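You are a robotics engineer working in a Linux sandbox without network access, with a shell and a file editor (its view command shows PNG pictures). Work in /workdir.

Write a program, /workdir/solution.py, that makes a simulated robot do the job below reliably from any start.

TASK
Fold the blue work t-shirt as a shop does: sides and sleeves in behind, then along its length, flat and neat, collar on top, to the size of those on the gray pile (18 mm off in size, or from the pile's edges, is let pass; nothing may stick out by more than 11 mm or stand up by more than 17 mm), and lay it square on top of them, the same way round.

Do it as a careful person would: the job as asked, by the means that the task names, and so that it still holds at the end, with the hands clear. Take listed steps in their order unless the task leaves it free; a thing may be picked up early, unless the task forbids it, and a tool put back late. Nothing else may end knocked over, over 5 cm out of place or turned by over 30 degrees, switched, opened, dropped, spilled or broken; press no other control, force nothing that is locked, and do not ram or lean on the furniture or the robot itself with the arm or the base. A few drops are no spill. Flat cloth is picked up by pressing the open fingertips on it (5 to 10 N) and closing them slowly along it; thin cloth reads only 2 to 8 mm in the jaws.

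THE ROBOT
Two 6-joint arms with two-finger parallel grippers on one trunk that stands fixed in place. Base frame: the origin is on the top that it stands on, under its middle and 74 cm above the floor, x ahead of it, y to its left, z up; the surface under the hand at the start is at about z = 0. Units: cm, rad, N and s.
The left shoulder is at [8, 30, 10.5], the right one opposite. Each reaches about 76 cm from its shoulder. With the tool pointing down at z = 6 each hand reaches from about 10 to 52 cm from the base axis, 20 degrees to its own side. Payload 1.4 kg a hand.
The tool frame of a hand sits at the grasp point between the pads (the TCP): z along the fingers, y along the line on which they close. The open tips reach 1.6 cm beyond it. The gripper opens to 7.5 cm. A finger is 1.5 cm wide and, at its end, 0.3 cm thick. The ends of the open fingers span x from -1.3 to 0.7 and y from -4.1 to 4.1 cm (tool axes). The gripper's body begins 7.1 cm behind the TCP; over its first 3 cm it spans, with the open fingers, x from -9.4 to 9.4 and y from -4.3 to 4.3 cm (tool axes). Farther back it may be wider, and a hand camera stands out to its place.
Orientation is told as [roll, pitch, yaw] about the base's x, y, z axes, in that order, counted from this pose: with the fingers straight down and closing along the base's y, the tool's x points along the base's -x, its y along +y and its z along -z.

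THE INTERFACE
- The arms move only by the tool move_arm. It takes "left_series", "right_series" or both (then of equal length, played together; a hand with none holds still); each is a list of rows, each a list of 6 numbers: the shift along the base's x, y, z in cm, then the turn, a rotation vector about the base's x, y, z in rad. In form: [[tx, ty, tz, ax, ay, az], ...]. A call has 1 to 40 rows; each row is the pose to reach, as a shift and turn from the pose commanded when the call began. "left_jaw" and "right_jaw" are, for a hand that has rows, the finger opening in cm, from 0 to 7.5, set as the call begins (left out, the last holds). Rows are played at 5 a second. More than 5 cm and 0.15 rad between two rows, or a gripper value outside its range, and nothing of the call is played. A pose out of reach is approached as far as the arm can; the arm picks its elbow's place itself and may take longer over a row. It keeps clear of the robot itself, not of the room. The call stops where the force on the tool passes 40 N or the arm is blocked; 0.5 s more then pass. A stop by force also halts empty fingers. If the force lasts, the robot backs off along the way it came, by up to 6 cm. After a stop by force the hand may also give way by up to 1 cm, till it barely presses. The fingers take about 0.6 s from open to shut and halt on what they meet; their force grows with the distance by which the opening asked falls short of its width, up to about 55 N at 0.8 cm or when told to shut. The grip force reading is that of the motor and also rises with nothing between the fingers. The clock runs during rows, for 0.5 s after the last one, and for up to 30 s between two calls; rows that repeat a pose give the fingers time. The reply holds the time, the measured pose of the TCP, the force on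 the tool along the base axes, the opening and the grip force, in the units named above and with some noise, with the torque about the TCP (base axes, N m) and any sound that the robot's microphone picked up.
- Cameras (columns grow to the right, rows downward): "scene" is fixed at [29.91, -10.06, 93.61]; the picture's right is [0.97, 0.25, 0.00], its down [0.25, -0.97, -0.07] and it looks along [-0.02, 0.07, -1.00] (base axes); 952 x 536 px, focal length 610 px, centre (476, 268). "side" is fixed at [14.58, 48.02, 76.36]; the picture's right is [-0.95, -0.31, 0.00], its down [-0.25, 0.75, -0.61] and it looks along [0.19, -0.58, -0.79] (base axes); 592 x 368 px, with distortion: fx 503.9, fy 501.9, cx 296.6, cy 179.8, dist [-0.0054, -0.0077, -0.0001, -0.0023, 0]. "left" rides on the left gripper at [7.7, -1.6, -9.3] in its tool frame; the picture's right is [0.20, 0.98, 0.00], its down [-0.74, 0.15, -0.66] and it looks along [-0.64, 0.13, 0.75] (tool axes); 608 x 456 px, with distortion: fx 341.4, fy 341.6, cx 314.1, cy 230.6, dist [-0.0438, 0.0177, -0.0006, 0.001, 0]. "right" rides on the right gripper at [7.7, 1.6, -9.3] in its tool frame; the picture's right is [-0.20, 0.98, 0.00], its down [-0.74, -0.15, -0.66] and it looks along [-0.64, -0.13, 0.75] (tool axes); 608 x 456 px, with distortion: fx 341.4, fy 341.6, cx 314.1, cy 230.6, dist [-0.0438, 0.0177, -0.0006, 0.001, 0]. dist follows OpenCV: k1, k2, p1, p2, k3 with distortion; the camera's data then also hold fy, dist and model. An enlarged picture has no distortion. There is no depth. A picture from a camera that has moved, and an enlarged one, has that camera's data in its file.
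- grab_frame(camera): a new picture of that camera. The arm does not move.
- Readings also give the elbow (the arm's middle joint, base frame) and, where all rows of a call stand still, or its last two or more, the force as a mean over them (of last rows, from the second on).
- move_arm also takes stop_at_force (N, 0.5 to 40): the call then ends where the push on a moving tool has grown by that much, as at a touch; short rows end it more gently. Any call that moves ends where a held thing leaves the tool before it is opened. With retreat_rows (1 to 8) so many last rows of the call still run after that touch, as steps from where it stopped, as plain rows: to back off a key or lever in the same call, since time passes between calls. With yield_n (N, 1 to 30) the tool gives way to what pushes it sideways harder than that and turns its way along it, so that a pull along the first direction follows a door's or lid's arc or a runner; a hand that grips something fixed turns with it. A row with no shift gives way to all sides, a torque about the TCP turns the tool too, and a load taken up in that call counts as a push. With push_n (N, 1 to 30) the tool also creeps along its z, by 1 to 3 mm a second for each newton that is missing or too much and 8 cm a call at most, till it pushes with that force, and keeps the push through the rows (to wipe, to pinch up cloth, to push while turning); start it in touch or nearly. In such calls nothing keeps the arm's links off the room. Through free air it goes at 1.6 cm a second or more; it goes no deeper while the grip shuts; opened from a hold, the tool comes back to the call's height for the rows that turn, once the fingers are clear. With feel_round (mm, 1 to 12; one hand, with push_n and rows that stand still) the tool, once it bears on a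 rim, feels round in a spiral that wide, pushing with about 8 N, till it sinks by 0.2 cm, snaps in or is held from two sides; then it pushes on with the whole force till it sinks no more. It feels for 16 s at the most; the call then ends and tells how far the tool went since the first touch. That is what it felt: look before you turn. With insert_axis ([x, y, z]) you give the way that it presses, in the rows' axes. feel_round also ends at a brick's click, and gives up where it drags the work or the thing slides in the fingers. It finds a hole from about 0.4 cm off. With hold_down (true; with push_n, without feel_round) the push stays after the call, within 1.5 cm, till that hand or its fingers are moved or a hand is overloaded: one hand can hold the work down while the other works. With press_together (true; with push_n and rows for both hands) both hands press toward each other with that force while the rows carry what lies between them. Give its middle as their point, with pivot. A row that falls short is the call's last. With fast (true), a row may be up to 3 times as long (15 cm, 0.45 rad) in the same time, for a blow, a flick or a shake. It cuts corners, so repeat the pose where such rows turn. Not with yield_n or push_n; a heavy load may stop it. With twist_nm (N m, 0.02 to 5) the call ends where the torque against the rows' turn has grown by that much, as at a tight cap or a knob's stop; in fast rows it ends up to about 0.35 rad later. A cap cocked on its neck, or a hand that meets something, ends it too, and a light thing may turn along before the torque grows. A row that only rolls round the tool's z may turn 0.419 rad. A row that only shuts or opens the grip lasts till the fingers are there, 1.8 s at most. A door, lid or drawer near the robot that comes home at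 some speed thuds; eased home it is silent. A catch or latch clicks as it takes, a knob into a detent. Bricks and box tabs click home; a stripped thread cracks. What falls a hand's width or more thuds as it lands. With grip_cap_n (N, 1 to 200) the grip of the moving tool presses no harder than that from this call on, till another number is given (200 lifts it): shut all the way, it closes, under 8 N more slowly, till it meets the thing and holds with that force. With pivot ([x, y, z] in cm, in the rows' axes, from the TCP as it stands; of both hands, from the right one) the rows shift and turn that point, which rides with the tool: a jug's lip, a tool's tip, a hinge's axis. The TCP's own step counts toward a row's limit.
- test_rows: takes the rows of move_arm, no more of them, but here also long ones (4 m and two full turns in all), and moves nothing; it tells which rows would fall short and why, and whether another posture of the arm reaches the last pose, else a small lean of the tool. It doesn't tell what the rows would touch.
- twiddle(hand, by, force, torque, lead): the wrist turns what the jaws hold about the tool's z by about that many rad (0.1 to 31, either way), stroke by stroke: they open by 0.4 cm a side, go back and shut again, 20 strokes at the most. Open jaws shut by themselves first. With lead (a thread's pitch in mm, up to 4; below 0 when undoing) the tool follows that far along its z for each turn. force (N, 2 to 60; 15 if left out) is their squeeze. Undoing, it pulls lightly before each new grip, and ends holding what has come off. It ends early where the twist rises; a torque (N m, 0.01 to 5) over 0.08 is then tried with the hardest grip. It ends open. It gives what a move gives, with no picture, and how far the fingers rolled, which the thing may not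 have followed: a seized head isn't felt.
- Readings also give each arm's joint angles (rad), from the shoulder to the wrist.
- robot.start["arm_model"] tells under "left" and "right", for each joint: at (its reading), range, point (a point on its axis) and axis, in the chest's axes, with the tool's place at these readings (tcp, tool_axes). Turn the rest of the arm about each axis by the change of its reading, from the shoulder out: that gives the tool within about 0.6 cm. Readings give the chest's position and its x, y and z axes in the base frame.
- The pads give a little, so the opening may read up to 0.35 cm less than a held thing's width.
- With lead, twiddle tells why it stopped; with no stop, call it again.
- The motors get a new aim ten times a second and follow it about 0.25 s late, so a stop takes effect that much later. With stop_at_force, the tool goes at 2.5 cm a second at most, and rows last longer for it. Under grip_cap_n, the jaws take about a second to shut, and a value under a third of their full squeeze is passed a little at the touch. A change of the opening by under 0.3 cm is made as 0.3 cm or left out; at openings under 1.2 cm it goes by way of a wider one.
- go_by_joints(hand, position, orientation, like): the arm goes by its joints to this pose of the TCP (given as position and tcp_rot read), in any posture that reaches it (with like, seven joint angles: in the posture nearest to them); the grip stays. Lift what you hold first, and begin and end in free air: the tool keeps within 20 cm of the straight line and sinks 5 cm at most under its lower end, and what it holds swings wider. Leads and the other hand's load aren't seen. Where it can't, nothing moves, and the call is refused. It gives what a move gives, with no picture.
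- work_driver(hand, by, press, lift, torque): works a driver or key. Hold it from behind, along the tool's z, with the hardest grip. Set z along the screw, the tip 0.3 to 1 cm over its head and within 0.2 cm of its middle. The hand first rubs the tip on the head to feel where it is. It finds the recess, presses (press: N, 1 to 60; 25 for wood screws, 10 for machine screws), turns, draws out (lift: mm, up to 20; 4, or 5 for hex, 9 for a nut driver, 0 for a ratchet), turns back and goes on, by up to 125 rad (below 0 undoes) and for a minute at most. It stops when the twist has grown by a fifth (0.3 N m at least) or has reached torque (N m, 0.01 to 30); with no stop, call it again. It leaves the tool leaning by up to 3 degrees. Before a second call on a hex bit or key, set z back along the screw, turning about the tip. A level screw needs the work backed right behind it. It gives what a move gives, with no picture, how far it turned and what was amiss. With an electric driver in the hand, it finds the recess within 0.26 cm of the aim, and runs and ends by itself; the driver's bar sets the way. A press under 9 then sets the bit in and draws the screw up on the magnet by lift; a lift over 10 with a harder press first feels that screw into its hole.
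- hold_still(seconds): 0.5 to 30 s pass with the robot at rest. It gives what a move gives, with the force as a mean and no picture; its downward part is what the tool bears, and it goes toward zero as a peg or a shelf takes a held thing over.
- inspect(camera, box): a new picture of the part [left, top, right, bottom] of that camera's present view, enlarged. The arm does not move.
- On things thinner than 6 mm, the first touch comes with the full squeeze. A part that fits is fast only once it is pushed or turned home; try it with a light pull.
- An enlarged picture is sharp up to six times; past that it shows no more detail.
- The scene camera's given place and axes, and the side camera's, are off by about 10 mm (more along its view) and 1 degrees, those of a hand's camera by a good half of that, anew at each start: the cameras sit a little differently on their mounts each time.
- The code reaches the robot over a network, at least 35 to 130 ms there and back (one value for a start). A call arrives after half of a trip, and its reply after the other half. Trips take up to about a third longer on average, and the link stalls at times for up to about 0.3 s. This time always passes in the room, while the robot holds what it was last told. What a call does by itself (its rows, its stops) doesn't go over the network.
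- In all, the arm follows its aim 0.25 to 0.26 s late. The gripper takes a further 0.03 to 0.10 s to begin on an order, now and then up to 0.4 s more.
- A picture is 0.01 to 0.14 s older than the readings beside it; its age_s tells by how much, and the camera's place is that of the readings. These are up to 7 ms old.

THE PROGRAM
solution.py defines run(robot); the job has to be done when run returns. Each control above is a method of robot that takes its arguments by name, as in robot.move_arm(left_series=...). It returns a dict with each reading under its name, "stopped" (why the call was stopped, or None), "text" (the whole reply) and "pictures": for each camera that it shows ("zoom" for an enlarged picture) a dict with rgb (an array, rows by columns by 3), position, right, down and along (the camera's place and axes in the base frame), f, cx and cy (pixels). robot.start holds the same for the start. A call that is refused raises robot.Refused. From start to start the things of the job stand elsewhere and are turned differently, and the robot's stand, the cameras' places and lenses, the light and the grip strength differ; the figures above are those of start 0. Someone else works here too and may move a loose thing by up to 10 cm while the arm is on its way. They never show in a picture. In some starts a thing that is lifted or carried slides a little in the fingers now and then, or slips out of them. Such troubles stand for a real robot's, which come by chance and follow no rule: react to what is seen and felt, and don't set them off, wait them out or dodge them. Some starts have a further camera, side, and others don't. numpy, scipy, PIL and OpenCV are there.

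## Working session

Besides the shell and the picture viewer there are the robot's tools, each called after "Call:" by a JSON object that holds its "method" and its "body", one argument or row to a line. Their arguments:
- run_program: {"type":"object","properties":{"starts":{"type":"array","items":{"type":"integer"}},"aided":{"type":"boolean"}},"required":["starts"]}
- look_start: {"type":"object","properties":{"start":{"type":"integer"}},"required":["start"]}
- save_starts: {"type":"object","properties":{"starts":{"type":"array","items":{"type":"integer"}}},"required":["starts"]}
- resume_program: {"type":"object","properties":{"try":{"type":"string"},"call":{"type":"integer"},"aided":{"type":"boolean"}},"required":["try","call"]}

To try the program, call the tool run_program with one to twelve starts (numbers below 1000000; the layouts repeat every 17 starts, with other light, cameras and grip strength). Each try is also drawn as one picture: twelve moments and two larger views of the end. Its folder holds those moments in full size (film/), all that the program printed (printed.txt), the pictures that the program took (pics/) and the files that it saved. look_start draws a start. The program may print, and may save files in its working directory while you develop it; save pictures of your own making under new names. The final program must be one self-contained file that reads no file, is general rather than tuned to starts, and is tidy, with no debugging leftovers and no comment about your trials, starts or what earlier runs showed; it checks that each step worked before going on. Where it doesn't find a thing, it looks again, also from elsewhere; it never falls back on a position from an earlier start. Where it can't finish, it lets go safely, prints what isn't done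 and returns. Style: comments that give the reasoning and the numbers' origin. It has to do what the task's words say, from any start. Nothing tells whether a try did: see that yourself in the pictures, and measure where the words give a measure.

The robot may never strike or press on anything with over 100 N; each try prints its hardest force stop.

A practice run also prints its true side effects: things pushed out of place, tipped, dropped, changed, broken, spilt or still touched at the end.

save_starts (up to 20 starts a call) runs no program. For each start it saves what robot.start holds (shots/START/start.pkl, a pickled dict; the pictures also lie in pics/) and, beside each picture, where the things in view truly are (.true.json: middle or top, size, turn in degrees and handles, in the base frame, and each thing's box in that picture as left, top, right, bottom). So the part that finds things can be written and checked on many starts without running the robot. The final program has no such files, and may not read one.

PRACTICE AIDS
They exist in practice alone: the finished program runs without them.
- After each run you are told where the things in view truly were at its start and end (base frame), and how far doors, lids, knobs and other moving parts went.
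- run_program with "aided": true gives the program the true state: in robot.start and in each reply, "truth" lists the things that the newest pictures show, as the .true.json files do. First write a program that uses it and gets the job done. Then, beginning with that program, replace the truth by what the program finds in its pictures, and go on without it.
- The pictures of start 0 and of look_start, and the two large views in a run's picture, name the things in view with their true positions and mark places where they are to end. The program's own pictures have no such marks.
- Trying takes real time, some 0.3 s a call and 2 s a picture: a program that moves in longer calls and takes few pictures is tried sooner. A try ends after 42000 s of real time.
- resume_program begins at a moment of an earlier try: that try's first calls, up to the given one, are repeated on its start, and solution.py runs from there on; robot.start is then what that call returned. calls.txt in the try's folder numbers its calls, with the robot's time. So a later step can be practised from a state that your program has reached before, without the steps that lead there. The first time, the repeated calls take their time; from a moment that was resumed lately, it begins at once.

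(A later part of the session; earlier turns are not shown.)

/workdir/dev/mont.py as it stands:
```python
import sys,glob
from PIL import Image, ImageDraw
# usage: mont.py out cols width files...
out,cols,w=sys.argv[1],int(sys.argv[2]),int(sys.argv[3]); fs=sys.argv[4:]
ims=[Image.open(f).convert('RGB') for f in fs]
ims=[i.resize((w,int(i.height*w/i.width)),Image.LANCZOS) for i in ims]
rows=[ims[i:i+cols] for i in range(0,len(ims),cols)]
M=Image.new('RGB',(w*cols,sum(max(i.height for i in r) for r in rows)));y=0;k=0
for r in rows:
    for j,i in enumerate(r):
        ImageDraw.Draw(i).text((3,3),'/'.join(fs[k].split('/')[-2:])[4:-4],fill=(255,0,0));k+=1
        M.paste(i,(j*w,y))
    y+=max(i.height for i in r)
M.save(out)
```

View /tmp/m2.png

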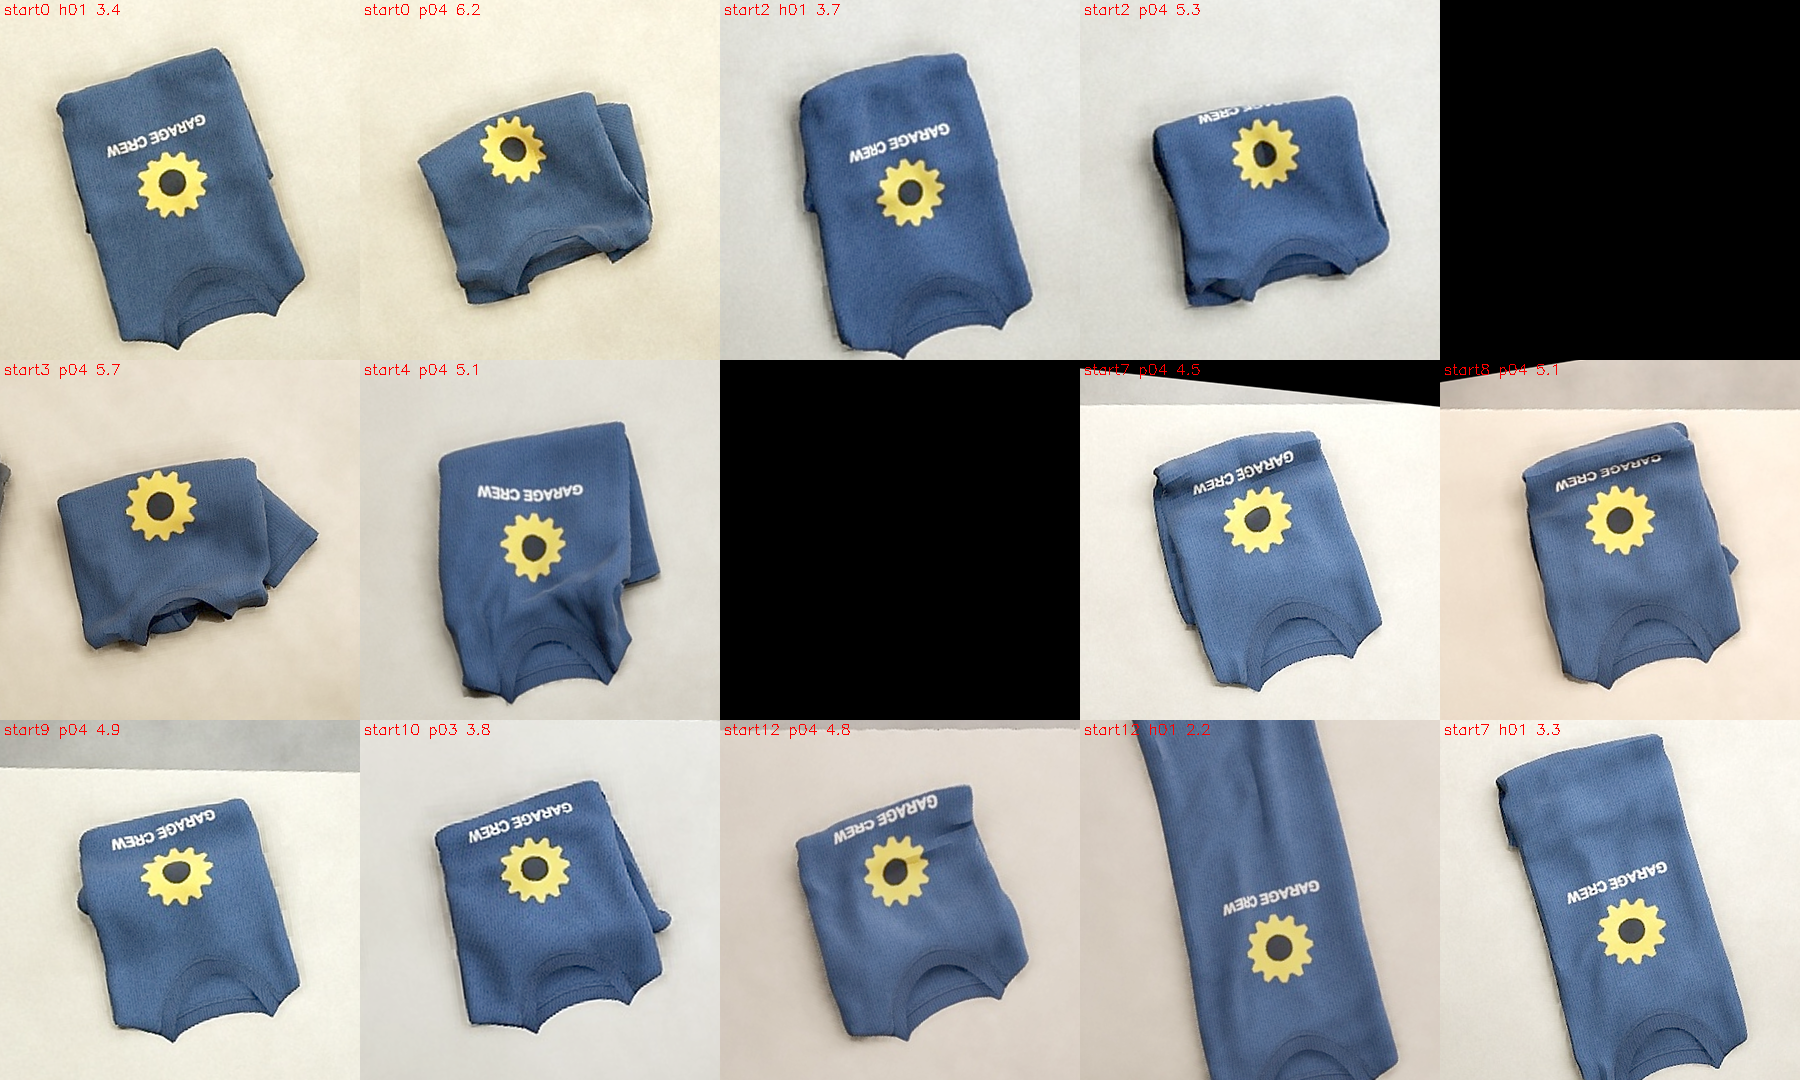

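View /tmp/m.png

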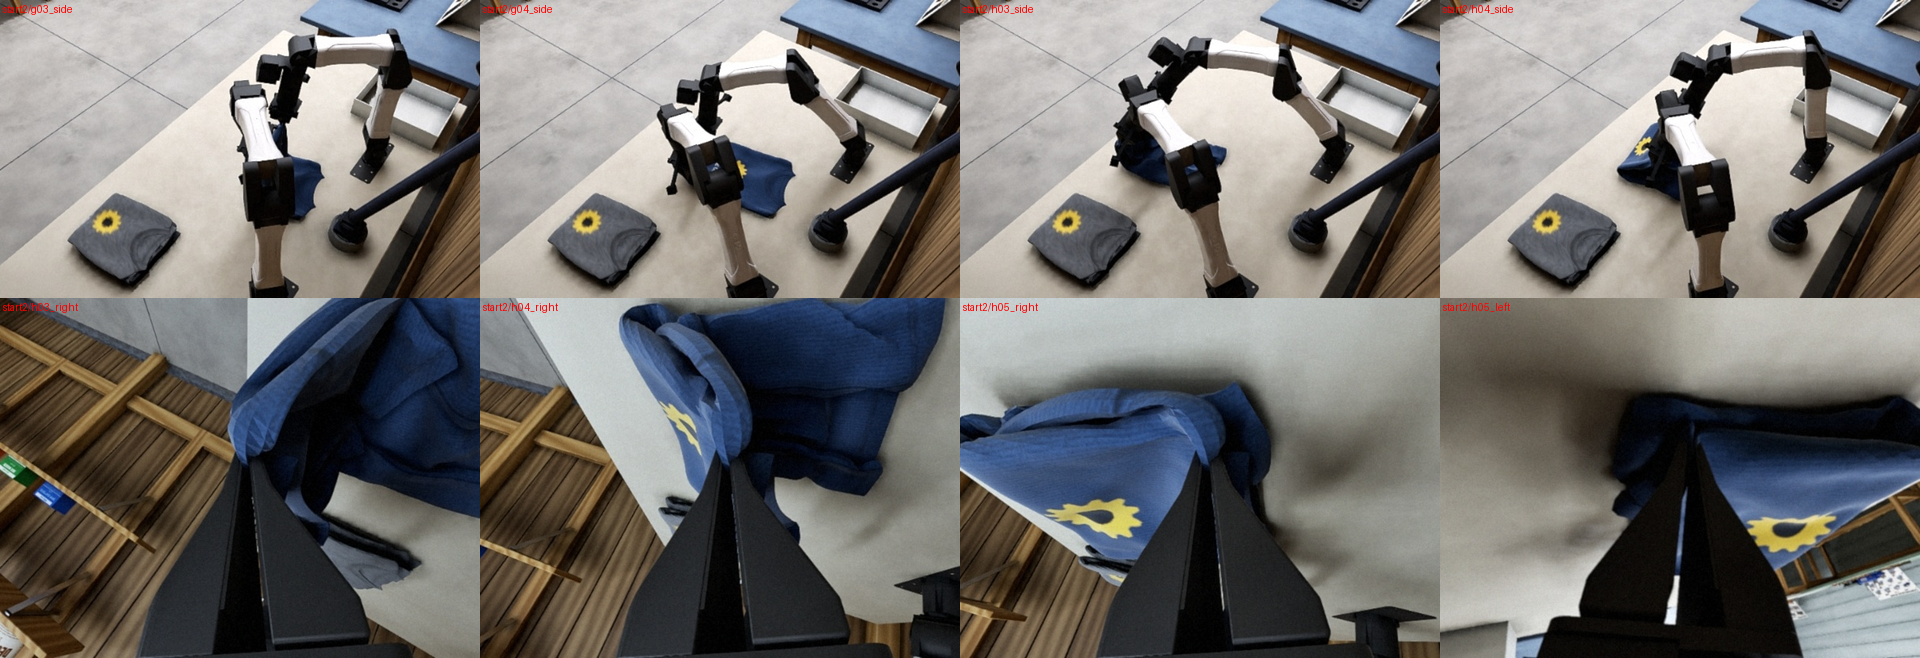

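```bash
cd /workdir; ls runs | tr '\n' ' '; for r in 003 004 005 006 007; do for d in runs/${r}_start*; do echo -n "$d: "; head -1 $d/log.txt 2>/dev/null| cut -c1-260; done; done 2>/dev/null | cut -c6-250
```

```text
002_start0 003_start1 003_start14 003_start15 003_start2 003_start6 003_start9 004_start0 004_start1 004_start11 004_start12 004_start13 004_start16 004_start19 004_start2 004_start4 004_start5 004_start7 004_start8 005_start0 005_start1 005_start10 005_start12 005_start13 005_start16 005_start2 005_start4 005_start5 005_start7 005_start8 005_start9 006_start0 006_start1 006_start12 006_start16 006_start19 006_start2 006_start4 006_start5 007_start0 007_start1 007_start10 007_start12 007_start13 007_start16 007_start2 007_start4 007_start5 007_start7 007_start8 007_start9 008_start0 008_start1 008_start10 008_start11 008_start14 008_start15 008_start16 008_start2 008_start3 008_start6 008_start7 008_start8 009_start0 010_start0 010_start1 010_start2 010_start7 011_start0 011_start1 011_start10 011_start12 011_start14 011_start2 011_start3 011_start4 011_start5 011_start7 011_start8 011_start9 012_start0 012_start1 012_start10 012_start12 012_start14 012_start2 012_start3 012_start4 012_start5 012_start7 012_start8 012_start9 003_start1: runs/003_start14: runs/003_start15: runs/003_start2: runs/003_start6: runs/003_start9: runs/004_start0: {'half': 10.75, 'high': False, 'open': 4.0, 'mode': 'two', 'arc': False, 'open2': 4.5, 'inset': 1.0, 'open3': 7.0, 'turn': True}
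004_start1: {'half': 10.75, 'high': False, 'open': 4.0, 'mode': 'two', 'arc': True, 'open2': 4.5, 'inset': 1.0, 'open3': 7.0, 'turn': True}
004_start11: {'half': 10.75, 'high': False, 'open': 3.0, 'mode': 'two', 'arc': False, 'open2': 4.5, 'inset': 0, 'open3': 7.5, 'turn': True}
004_start12: {'half': 10.75, 'high': False, 'open': 4.0, 'mode': 'two', 'arc': True, 'open2': 5.5, 'inset': 2, 'open3': 7.5, 'turn': False}
004_start13: {'half': 10.75, 'high': False, 'open': 5.0, 'mode': 'two', 'arc': False, 'open2': 5.5, 'inset': 1.0, 'open3': 7.0, 'turn': True}
004_start16: {'half': 10.75, 'high': False, 'open': 4.0, 'mode': 'one', 'arc': True, 'open2': 6, 'inset': 1.0, 'open3': 7.0, 'turn': True}
004_start19: {'half': 10.75, 'high': True, 'open': 4.0, 'mode': 'two', 'arc': True, 'open2': 5.5, 'inset': 1.0, 'open3': 7.0, 'turn': False}
004_start2: {'half': 10.75, 'high': True, 'open': 4.0, 'mode': 'two', 'arc': False, 'open2': 4.5, 'inset': 3.5, 'open3': 5, 'turn': True}
004_start4: {'half': 10.75, 'high': False, 'open': 4.0, 'mode': 'two', 'arc': False, 'open2': 6.5, 'inset': 1.0, 'open3': 7.0, 'turn': False}
004_start5: {'half': 10.75, 'high': False, 'open': 4.0, 'mode': 'one', 'arc': False, 'open2': 4.5, 'inset': 1.0, 'open3': 7.0, 'turn': True}
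004_start7: {'half': 10.75, 'high': True, 'open': 4.0, 'mode': 'one', 'arc': False, 'open2': 7, 'inset': 1.0, 'open3': 7.0, 'turn': True}
004_start8: {'half': 10.75, 'high': False, 'open': 3.0, 'mode': 'two', 'arc': True, 'open2': 6.5, 'inset': 1.0, 'open3': 7.0, 'turn': True}
005_start0: {'half': (10.2, 10.5), 'hemv': 2.0, 'high': False, 'open': 2.6, 'mode': 'T', 'first': -1, 'drag': ((3, 3), (3, 3)), 'uh': 3, 'tilt': 30, 'w': 8.4, 'open2': 4.5, 'off': (10, 50), 'arc': 0, 'reach': 66, 'iron': True}
005_start1: {'half': (10.2, 10.5), 'hemv': 2.0, 'high': True, 'open': 2.6, 'mode': 'T', 'first': -1, 'drag': ((3, 3), (7, 2)), 'uh': 3, 'tilt': 30, 'w': 8.4, 'open2': 4.5, 'off': (10, 50), 'arc': 0, 'reach': 66, 'iron': False}
005_start10: {'half': (10.2, 10.5), 'hemv': 2.0, 'high': True, 'open': 2.6, 'mode': 'T', 'first': 1, 'drag': ((4, 3), (3, 4)), 'uh': 3, 'tilt': 30, 'w': 7.2, 'open2': 4.5, 'off': (15, 65), 'arc': 0, 'reach': 66, 'iron': True}
005_start12: {'half': (10.2, 10.5), 'hemv': 2.0, 'high': False, 'open': 2.6, 'mode': 'M', 'first': -1, 'drag': ((3, 3), (3, 3)), 'uh': 3, 'tilt': 30, 'w': 7.2, 'open2': 4.5, 'off': (10, 50), 'arc': 10, 'reach': 66, 'iron': False}
005_start13: {'half': (10.2, 10.5), 'hemv': 2.0, 'high': False, 'open': 2.0, 'mode': 'T', 'first': -1, 'drag': ((3, 3), (3, 3)), 'uh': 3, 'tilt': 30, 'w': 8.4, 'open2': 4.5, 'off': (10, 30), 'arc': 0, 'reach': 63, 'iron': False}
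005_start16: {'half': (10.2, 10.5), 'hemv': 2.0, 'high': True, 'open': 2.6, 'mode': 'M', 'first': -1, 'drag': ((3, 3), (3, 3)), 'uh': 3, 'tilt': 30, 'w': 9.2, 'open2': 4.5, 'off': (10, 50), 'arc': 12, 'reach': 66, 'iron': False}
005_start2: {'half': (10.2, 10.5), 'hemv': 2.0, 'high': False, 'open': 2.6, 'mode': 'T', 'first': 1, 'drag': ((4, 3), (3, 4)), 'uh': 3, 'tilt': 30, 'w': 7.2, 'open2': 4.5, 'off': (10, 60), 'arc': 0, 'reach': 66, 'iron': False}
005_start4: {'half': (10.2, 10.5), 'hemv': 2.0, 'high': False, 'open': 2.6, 'mode': 'T', 'first': -1, 'drag': ((3, 3), (3, 3)), 'uh': 3, 'tilt': 0, 'w': 9.2, 'open2': 4.5, 'off': (10, 80), 'arc': 0, 'reach': 66, 'iron': False}
005_start5: {'half': (10.2, 10.5), 'hemv': 4.0, 'high': False, 'open': 2.6, 'mode': 'T', 'first': 1, 'drag': ((3, 3), (3, 3)), 'uh': 3, 'tilt': 30, 'w': 8.4, 'open2': 6.0, 'off': (10, 50), 'arc': 8, 'reach': 66, 'iron': True}
005_start7: {'half': (10.2, 10.5), 'hemv': 2.0, 'high': False, 'open': 2.6, 'mode': 'M', 'first': -1, 'drag': ((3, 3), (3, 3)), 'uh': 3, 'tilt': 30, 'w': 8.4, 'open2': 4.5, 'off': (10, 50), 'arc': 15, 'reach': 66, 'iron': False}
005_start8: {'half': (9.8, 10.3), 'hemv': 2.0, 'high': True, 'open': 2.6, 'mode': 'T', 'first': -1, 'drag': ((3, 3), (3, 3)), 'uh': 3, 'tilt': 30, 'w': 8.4, 'open2': 4.5, 'off': (10, 50), 'arc': 0, 'reach': 66, 'iron': False}
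005_start9: {'half': (10.2, 10.5), 'hemv': 2.0, 'high': False, 'open': 2.0, 'mode': 'T', 'first': -1, 'drag': ((3, 3), (3, 3)), 'uh': 3, 'tilt': 30, 'w': 9.2, 'open2': 3.5, 'off': (10, 50), 'arc': 0, 'reach': 66, 'iron': False}
006_start0: [1]  t=3.0 real=6 stopped=None
006_start1: [1]  t=3.0 real=7 stopped=None
006_start12: [1]  t=2.9 real=6 stopped=None
006_start16: [1]  t=3.0 real=7 stopped=None
006_start19: [1]  t=2.9 real=5 stopped=None
006_start2: [1]  t=3.0 real=6 stopped=None
006_start4: [1]  t=2.9 real=6 stopped=None
006_start5: [1]  t=3.0 real=7 stopped=None
007_start0: {'half': (9.6, 10.6), 'hemv': 4.0, 'high': False, 'open': 4.0, 'grip': 'N', 'end': 'T', 'tilt': 30, 'w': 8.2, 'open2': 6.0, 'off': (10, 50), 'k': 7, 'h0': 13, 'H': 11, 'speed': 12, 'zd': 14, 'close': 'rows', 'pend': False}
007_start1: {'half': (9.6, 10.6), 'hemv': 4.0, 'high': False, 'open': 4.0, 'grip': 'M', 'end': 'R', 'tilt': 30, 'w': 8.2, 'open2': 6.0, 'off': (10, 50), 'k': 13, 'h0': 16, 'H': 16, 'speed': 12, 'zd': 12, 'close': 'still', 'pend': False}
007_start10: {'half': (9.6, 10.6), 'hemv': 4.0, 'high': False, 'open': 4.0, 'grip': 'M', 'end': 'R', 'tilt': 30, 'w': 8.2, 'open2': 6.0, 'off': (10, 50), 'k': 2, 'h0': 12, 'H': 13, 'speed': 60, 'zd': 12, 'close': 'rows', 'pend': True}
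007_start12: {'half': (9.0, 10.6), 'hemv': 4.0, 'high': False, 'open': 4.0, 'grip': 'M', 'end': 'R', 'tilt': 30, 'w': 8.2, 'open2': 6.0, 'off': (10, 50), 'k': 15, 'h0': 16, 'H': 8, 'speed': 12, 'zd': 12, 'close': 'rows', 'pend': False}
007_start13: {'half': (10.2, 10.6), 'hemv': 4.0, 'high': False, 'open': 4.0, 'grip': 'N', 'end': 'R', 'tilt': 30, 'w': 8.2, 'open2': 6.0, 'off': (10, 50), 'k': 4, 'h0': 12, 'H': 13, 'speed': 45, 'zd': 16, 'close': 'rows', 'pend': True}
007_start16: {'half': (9.6, 10.6), 'hemv': 4.0, 'high': False, 'open': 4.0, 'grip': 'N', 'end': 'R', 'tilt': 30, 'w': 8.2, 'open2': 6.0, 'off': (10, 30), 'k': 7, 'h0': 18, 'H': 18, 'speed': 45, 'zd': 12, 'close': 'rows', 'pend': False}
007_start2: {'half': (9.0, 10.6), 'hemv': 4.0, 'high': False, 'open': 4.0, 'grip': 'N', 'end': 'T', 'tilt': 30, 'w': 8.2, 'open2': 6.0, 'off': (10, 50), 'k': 6, 'h0': 13, 'H': 13, 'speed': 55, 'zd': 16, 'close': 'rows', 'pend': False}
007_start4: {'half': (9.6, 10.6), 'hemv': 4.0, 'high': False, 'open': 4.0, 'grip': 'M', 'end': 'R', 'tilt': 30, 'w': 8.2, 'open2': 6.0, 'off': (10, 50), 'k': 10, 'h0': 15, 'H': 20, 'speed': 60, 'zd': 16, 'close': 'rows', 'pend': False}
007_start5: {'half': (9.6, 10.6), 'hemv': 4.0, 'high': False, 'open': 4.0, 'grip': 'N', 'end': 'T', 'tilt': 30, 'w': 8.2, 'open2': 6.0, 'off': (10, 50), 'k': 7, 'h0': 14, 'H': 20, 'speed': 60, 'zd': 12, 'close': 'cap', 'pend': False}
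007_start7: {'half': (9.0, 10.6), 'hemv': 4.0, 'high': False, 'open': 4.0, 'grip': 'M', 'end': 'R', 'tilt': 30, 'w': 8.2, 'open2': 6.0, 'off': (10, 50), 'k': 13, 'h0': 16, 'H': 15, 'speed': 55, 'zd': 9, 'close': 'rows', 'pend': False}
007_start8: {'half': (9.6, 10.6), 'hemv': 4.0, 'high': False, 'open': 4.0, 'grip': 'N', 'end': 'R', 'tilt': 30, 'w': 8.2, 'open2': 6.0, 'off': (10, 50), 'k': 7, 'h0': 18, 'H': 18, 'speed': 24, 'zd': 14, 'close': 'cap', 'pend': False}
007_start9: {'half': (9.6, 10.6), 'hemv': 4.0, 'high': False, 'open': 4.0, 'grip': 'N', 'end': 'T', 'tilt': 30, 'w': 8.2, 'open2': 6.0, 'off': (10, 30), 'k': 7, 'h0': 15, 'H': 17, 'speed': 24, 'zd': 12, 'close': 'still', 'pend': False}
```

```bash
cd /workdir; grep -h TRUTH runs/005_start7/log.txt | cut -c1-330 | head -20; ls runs/005_start7 runs/004_start16 | grep -v json | tr '\n' ' '; grep -n -i "mode" dev/e3.py dev/e4.py | cut -c1-220 | head -20
```

```text
  TRUTH a0 5 {"centre": [38.9, -11.7, 0.2], "corners": [[67.9, -20.2, 0.2], [53.2, 16.7, 0.2], [17.1, 11.3, 0.2], [13.7, -28.3, 0.2]], "top_z": 0.7, "own_corners": [[53.2, 16.7, 0.2], [17.1, 11.3, 0.2], [13.7, -28.3, 0.2], [67.9, -20.2, 0.2]], "lies_open": 1.0, "neck": [42.2, -33.9, 0.2]}
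  TRUTH a1 8 {"centre": [38.3, -11.7, 0.3], "corners": [[66.8, -19.7, 0.2], [51.0, 16.8, 0.2], [18.2, 11.4, 0.2], [15.0, -28.8, 0.3]], "top_z": 1.4, "own_corners": [[51.0, 16.8, 0.2], [18.2, 11.4, 0.2], [15.0, -28.8, 0.3], [66.8, -19.7, 0.2]], "lies_open": 0.99, "neck": [41.3, -33.8, 0.2]}
  TRUTH a2 11 {"centre": [44.1, -11.7, 3.6], "corners": [[67.3, -18.6, 0.2], [49.4, 16.3, 1.2], [24.4, 7.5, 0.8], [47.8, -34.3, 2.0]], "top_z": 17.8, "own_corners": [[49.4, 16.3, 1.2], [32.1, 10.5, 1.6], [39.5, -28.3, 1.1], [66.8, -19.7, 0.2]], "lies_open": 0.61, "neck": [46.8, -31.7, 6.0]}
  TRUTH a3 14 {"centre": [37.1, -13.0, 0.7], "corners": [[61.0, -23.6, 0.4], [49.3, 14.2, 0.2], [22.7, 11.6, 1.3], [24.5, -32.6, 1.8]], "top_z": 3.3, "own_corners": [[48.6, 14.1, 1.0], [30.6, 11.2, 1.3], [32.5, -27.7, 0.1], [61.0, -23.6, 0.4]], "lies_open": 0.76, "neck": [35.2, -34.0, 0.2]}
  TRUTH a9 17 {"centre": [37.2, -13.0, 0.7], "corners": [[61.1, -23.5, 0.3], [49.4, 14.2, 0.2], [22.1, 11.2, 0.8], [24.5, -32.0, 1.4]], "top_z": 3.3, "own_corners": [[48.7, 14.1, 1.0], [30.9, 11.1, 1.3], [32.5, -27.7, 0.1], [61.1, -23.5, 0.3]], "lies_open": 0.76, "neck": [35.2, -34.0, 0.2]}
  TRUTH b0 22 {"centre": [37.2, -13.0, 0.7], "corners": [[61.1, -23.5, 0.3], [49.4, 14.2, 0.2], [22.1, 11.2, 0.8], [24.3, -32.0, 1.1]], "top_z": 3.3, "own_corners": [[48.7, 14.1, 1.0], [30.9, 11.1, 1.3], [32.5, -27.7, 0.1], [61.1, -23.5, 0.3]], "lies_open": 0.76, "neck": [35.2, -34.0, 0.2]}
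  TRUTH b1 25 {"centre": [37.4, -13.0, 0.7], "corners": [[60.5, -24.2, 0.4], [48.6, 14.3, 0.2], [23.0, 11.6, 1.0], [24.8, -32.1, 1.5]], "top_z": 3.2, "own_corners": [[47.5, 14.2, 0.5], [31.6, 11.1, 1.3], [32.5, -27.8, 0.1], [60.5, -24.2, 0.4]], "lies_open": 0.73, "neck": [35.8, -34.3, 0.3]}
  TRUTH b2 28 {"centre": [30.5, -15.5, 4.9], "corners": [[28.4, -37.7, 2.7], [35.2, 9.1, 0.7], [24.1, 9.6, 0.9], [23.8, -34.0, 1.1]], "top_z": 18.2, "own_corners": [[33.5, 10.0, 3.0], [32.5, 8.6, 1.3], [32.1, -29.6, 0.1], [37.8, -28.2, 3.1]], "lies_open": 0.29, "neck": [29.0, -35.9, 8.6]}
  TRUTH b3 31 {"centre": [36.4, -14.0, 1.0], "corners": [[47.8, -33.0, 2.3], [43.7, 13.1, 2.6], [25.4, 10.7, 0.2], [26.8, -32.8, 2.5]], "top_z": 3.4, "own_corners": [[37.8, 11.8, 0.2], [33.2, 9.8, 1.3], [33.2, -28.8, 0.1], [40.3, -29.3, 0.1]], "lies_open": 0.53, "neck": [39.0, -34.6, 0.2]}
  TRUTH b9 35 {"centre": [36.3, -14.1, 1.0], "corners": [[47.6, -33.1, 1.9], [44.2, 12.8, 0.2], [25.4, 10.7, 0.2], [26.6, -32.7, 2.4]], "top_z": 3.3, "own_corners": [[37.7, 11.8, 0.2], [33.1, 9.8, 1.3], [33.2, -28.8, 0.1], [40.3, -29.3, 0.1]], "lies_open": 0.53, "neck": [38.7, -34.8, 0.2]}
  TRUTH c0 40 {"centre": [36.4, -14.1, 0.9], "corners": [[47.5, -33.2, 1.8], [44.5, 12.5, 1.2], [25.6, 10.6, 0.2], [26.4, -32.2, 2.5]], "top_z": 3.3, "own_corners": [[38.0, 11.6, 0.2], [33.3, 9.7, 1.3], [33.2, -28.6, 0.1], [40.3, -29.3, 0.1]], "lies_open": 0.53, "neck": [38.5, -34.7, 0.2]}
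  TRUTH c1 43 {"centre": [36.7, -13.8, 0.9], "corners": [[46.8, -32.6, 1.9], [46.9, 10.1, 0.3], [26.4, 9.9, 1.5], [25.8, -30.0, 2.5]], "top_z": 3.3, "own_corners": [[40.2, 10.2, 0.2], [33.5, 9.0, 1.3], [32.8, -27.1, 0.1], [39.9, -28.3, 0.1]], "lies_open": 0.5, "neck": [37.7, -33.5, 0.2]}
  TRUTH c2 48 {"centre": [36.0, -16.4, 3.5], "corners": [[45.2, -32.9, 2.1], [46.5, 2.0, 1.0], [26.0, 1.8, 1.3], [24.6, -30.2, 1.7]], "top_z": 14.7, "own_corners": [[40.3, 2.0, 0.2], [32.6, 0.3, 1.0], [31.1, -25.4, 0.1], [39.6, -27.3, 0.1]], "lies_open": 0.41, "neck": [36.9, -33.0, 0.2]}
  TRUTH c3 53 {"centre": [37.6, -26.4, 11.1], "corners": [[49.2, -31.0, 2.4], [49.2, -19.6, 2.8], [22.7, -26.5, 6.1], [29.8, -33.5, 1.1]], "top_z": 25.9, "own_corners": [[47.2, -23.0, 1.1], [29.3, -23.4, 2.4], [33.0, -27.3, 5.9], [49.4, -22.8, 2.3]], "lies_open": 0.18, "neck": [35.7, -33.3, 0.2]}
  TRUTH c4 58 {"centre": [36.6, -18.5, 4.6], "corners": [[48.0, -14.8, 4.9], [25.0, -11.9, 9.6], [21.6, -25.0, 1.0], [48.8, -28.1, 1.4]], "top_z": 16.6, "own_corners": [[47.4, -22.6, 0.1], [28.8, -22.7, 0.3], [32.2, -21.8, 2.0], [50.0, -24.5, 0.1]], "lies_open": 0.3, "neck": [35.5, -32.3, 0.5]}
  TRUTH c5 63 {"centre": [36.7, -12.0, 1.6], "corners": [[51.1, -20.1, 2.4], [43.2, 1.5, 3.2], [24.7, -0.7, 2.3], [22.6, -20.4, 1.1]], "top_z": 4.5, "own_corners": [[48.4, -17.4, 0.1], [29.3, -19.4, 1.0], [33.1, -18.2, 2.0], [51.0, -17.9, 0.1]], "lies_open": 0.35, "neck": [37.3, -25.7, 2.9]}
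  TRUTH c9 67 {"centre": [36.7, -12.1, 1.6], "corners": [[51.1, -20.3, 2.2], [42.6, 2.2, 1.8], [24.2, -0.5, 1.5], [22.6, -20.6, 1.1]], "top_z": 4.5, "own_corners": [[48.4, -17.4, 0.1], [29.3, -19.5, 0.9], [33.1, -18.3, 2.0], [51.0, -18.0, 0.1]], "lies_open": 0.36, "neck": [37.3, -26.0, 2.5]}
  TRUTH d0 71 {"centre": [36.7, -12.1, 1.5], "corners": [[51.1, -20.3, 2.2], [42.6, 2.2, 1.8], [24.7, 0.5, 0.3], [22.6, -20.6, 1.1]], "top_z": 4.5, "own_corners": [[48.4, -17.4, 0.1], [29.3, -19.5, 0.9], [33.1, -18.3, 2.0], [51.0, -18.0, 0.1]], "lies_open": 0.36, "neck": [37.3, -25.9, 2.5]}
  TRUTH d1 73 {"centre": [36.0, -11.6, 1.5], "corners": [[50.5, -19.7, 2.7], [41.3, 2.5, 0.8], [23.3, -5.9, 0.7], [30.0, -24.0, 0.8]], "top_z": 4.6, "own_corners": [[48.1, -16.8, 0.1], [29.0, -19.2, 0.9], [32.8, -17.8, 1.9], [50.7, -17.3, 0.1]], "lies_open": 0.35, "neck": [37.1, -25.6, 2.3]}
  TRUTH d2 77 {"centre": [32.2, 0.7, 1.9], "corners": [[41.5, -13.1, 2.6], [43.1, 10.9, 0.9], [23.7, 11.5, 3.1], [20.5, -6.9, 1.7]], "top_z": 6.6, "own_corners": [[40.7, -9.5, 0.2], [22.5, -2.8, 0.8], [26.6, -3.4, 1.9], [42.8, -11.0, 0.1]], "lies_open": 0.34, "neck": [26.8, -12.4, 2.3]}
runs/004_start16: a0_left.jpg a0_right.jpg a1_left.jpg a1_right.jpg a2_left.jpg a2_right.jpg a2_scene.jpg a2_side.jpg a9_scene.jpg b0_left.jpg b0_right.jpg b1_left.jpg b1_right.jpg b2_left.jpg b2_right.jpg b2_scene.jpg b2_side.jpg b9_scene.jpg b9_side.jpg calls.txt d0_left.jpg d1_left.jpg d2_left.jpg d2_right.jpg d2_scene.jpg d2_side.jpg d3_left.jpg d3_right.jpg d3_scene.jpg d3_side.jpg d4_left.jpg d4_right.jpg d4_scene.jpg d4_side.jpg d9_scene.jpg d9_side.jpg e0_left.jpg e0_right.jpg film film.png log.txt pics printed.txt solution.py  runs/005_start7: a0_left.jpg a0_right.jpg a1_left.jpg a1_right.jpg a2_scene.jpg a2_side.jpg a3_scene.jpg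 a3_side.jpg a9_scene.jpg a9_side.jpg b0_left.jpg b0_right.jpg b1_left.jpg b1_right.jpg b2_scene.jpg b2_side.jpg b3_scene.jpg b3_side.jpg b9_scene.jpg b9_side.jpg c0_left.jpg c0_right.jpg c1_left.jpg c1_right.jpg c2_left.jpg c2_right.jpg c2_scene.jpg c2_side.jpg c3_left.jpg c3_right.jpg c3_scene.jpg c3_side.jpg c4_left.jpg c4_right.jpg c4_scene.jpg c4_side.jpg c5_left.jpg c5_right.jpg c5_scene.jpg c5_side.jpg c9_scene.jpg c9_side.jpg calls.txt d0_left.jpg d1_left.jpg d2_left.jpg d2_scene.jpg d2_side.jpg d3_left.jpg d3_scene.jpg d3_side.jpg d4_left.jpg d4_scene.jpg d4_side.jpg d5_left.jpg d5_scene.jpg d5_side.jpg d8_left.jpg d8_right.jpg d8_scene.jpg d8_side.jpg e0_left.jpg e0_right.jpg e0_scene.jpg e0_side.jpg e1_right.jpg e1_scene.jpg e1_side.jpg film film.png log.txt pics printed.txt solution.py dev/e3.py:42:    V=dict(half=10.75,high=False,open=4.0,mode='two',arc=False,open2=4.5,inset=1.0,open3=7.0,turn=True); V.update(VAR.get(key,{})); log(V)
dev/e3.py:55:    if V['mode']=='two':
dev/e4.py:52:    V=dict(half=(10.2,10.5),hemv=2.,high=False,open=2.6,mode='T',first=-1,drag=((3,3),(3,3)),uh=3,tilt=30,w=8.4,open2=4.5,off=(10,50),arc=0,reach=66,iron=False); V.update(VAR.get(key,{})); log(V)
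dev/e4.py:66:    if V['mode']=='T':
```

```bash
cd /workdir/runs; python3 ../dev/mont.py /tmp/m.png 4 480 012_start0/g03_left.jpg 012_start0/g03_right.jpg 012_start0/g04_left.jpg 012_start0/g04_right.jpg 012_start12/h03_left.jpg 012_start12/h03_right.jpg 012_start12/h04_left.jpg 012_start12/h04_right.jpg 012_start7/h03_left.jpg 012_start7/h03_right.jpg 012_start7/h04_left.jpg 012_start7/h04_right.jpg; grep -A2 -E '^\[[0-9]+\] [gh] (carry|go<set)' 012_start0/log.txt | head -24 | cut -c1-150
```

```text
[52] g go<set_jaws<pinch n=1 t=95.5 real=1423 
     left [37.21  7.9   0.19] [-71.  -1.  15.] err [-0.4  -0.08  1.27] F [-2.4, 1.1, 6.4] w 0.3
     right [43.41 -7.59  0.69] [108.  -2.  15.] err [0.55 0.17 1.53] F [-2.7, -0.7, 5.1] w 0.62
[53] g carry<hold_across<fold_length n=13 t=98.8 real=1531 
     left [24.01  3.52 16.83] [-71. -15.  16.] err [ 0.29  0.17 -0.03] F [0.8, 1.2, 0.0] w 0.3
     right [ 29.32 -12.3   16.73] [108.   0.  17.] err [ 0.35  0.1  -0.14] F [2.4, 1.9, 1.6] w 0.6
--
[58] g carry<hold_across<fold_length n=13 t=102.6 real=1676 
     left [41.13  9.07  2.09] [-72.  -6.  15.] err [-0.19 -0.16  0.29] F [0.8, 0.1, -0.5] w 0.3
     right [46.37 -6.42  2.06] [108.   2.  15.] err [-0.2   0.1   0.26] F [6.5, 4.2, 1.9] w 0.62
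--
[63] g go<set_jaws<hold_across n=1 t=104.3 real=1739 
     left [41.26  9.14  1.99] [-72.  -5.  15.] err [-0.06 -0.08  0.19] F [0.5, -0.7, 0.3] w 4.0
     right [46.46 -6.35  1.88] [108.   2.  15.] err [-0.12  0.18  0.08] F [1.6, 0.3, 0.0] w 4.03
--
[71] h go<set_jaws<pinch n=1 t=121.9 real=1975 
     left [18.91  1.42  0.8 ] [-72.   0.  16.] err [ 0.38 -0.62  1.11] F [0.1, 1.1, 5.6] w 0.57
     right [ 24.72 -14.35   0.71] [108.  -2.  15.] err [0.77 0.59 0.87] F [-0.8, -0.9, 5.2] w 0.39
[72] h carry<hold_across<fold_length n=17 t=126.1 real=2124 
     left [49.7  11.93 16.92] [-73.  29.  14.] err [-0.35 -0.17 -0.08] F [4.1, -2.2, 2.6] w 0.55
     right [55.1  -4.73 17.07] [108. -30.  14.] err [-0.37  0.15  0.07] F [4.6, 1.7, 2.9] w 0.37
--
[77] h carry<hold_across<fold_length n=9 t=129.1 real=2227 
     left [36.76  7.76 11.91] [-72.  20.  14.] err [ 0.22 -0.02 -0.09] F [-0.6, 0.5, -1.9] w 0.55
```

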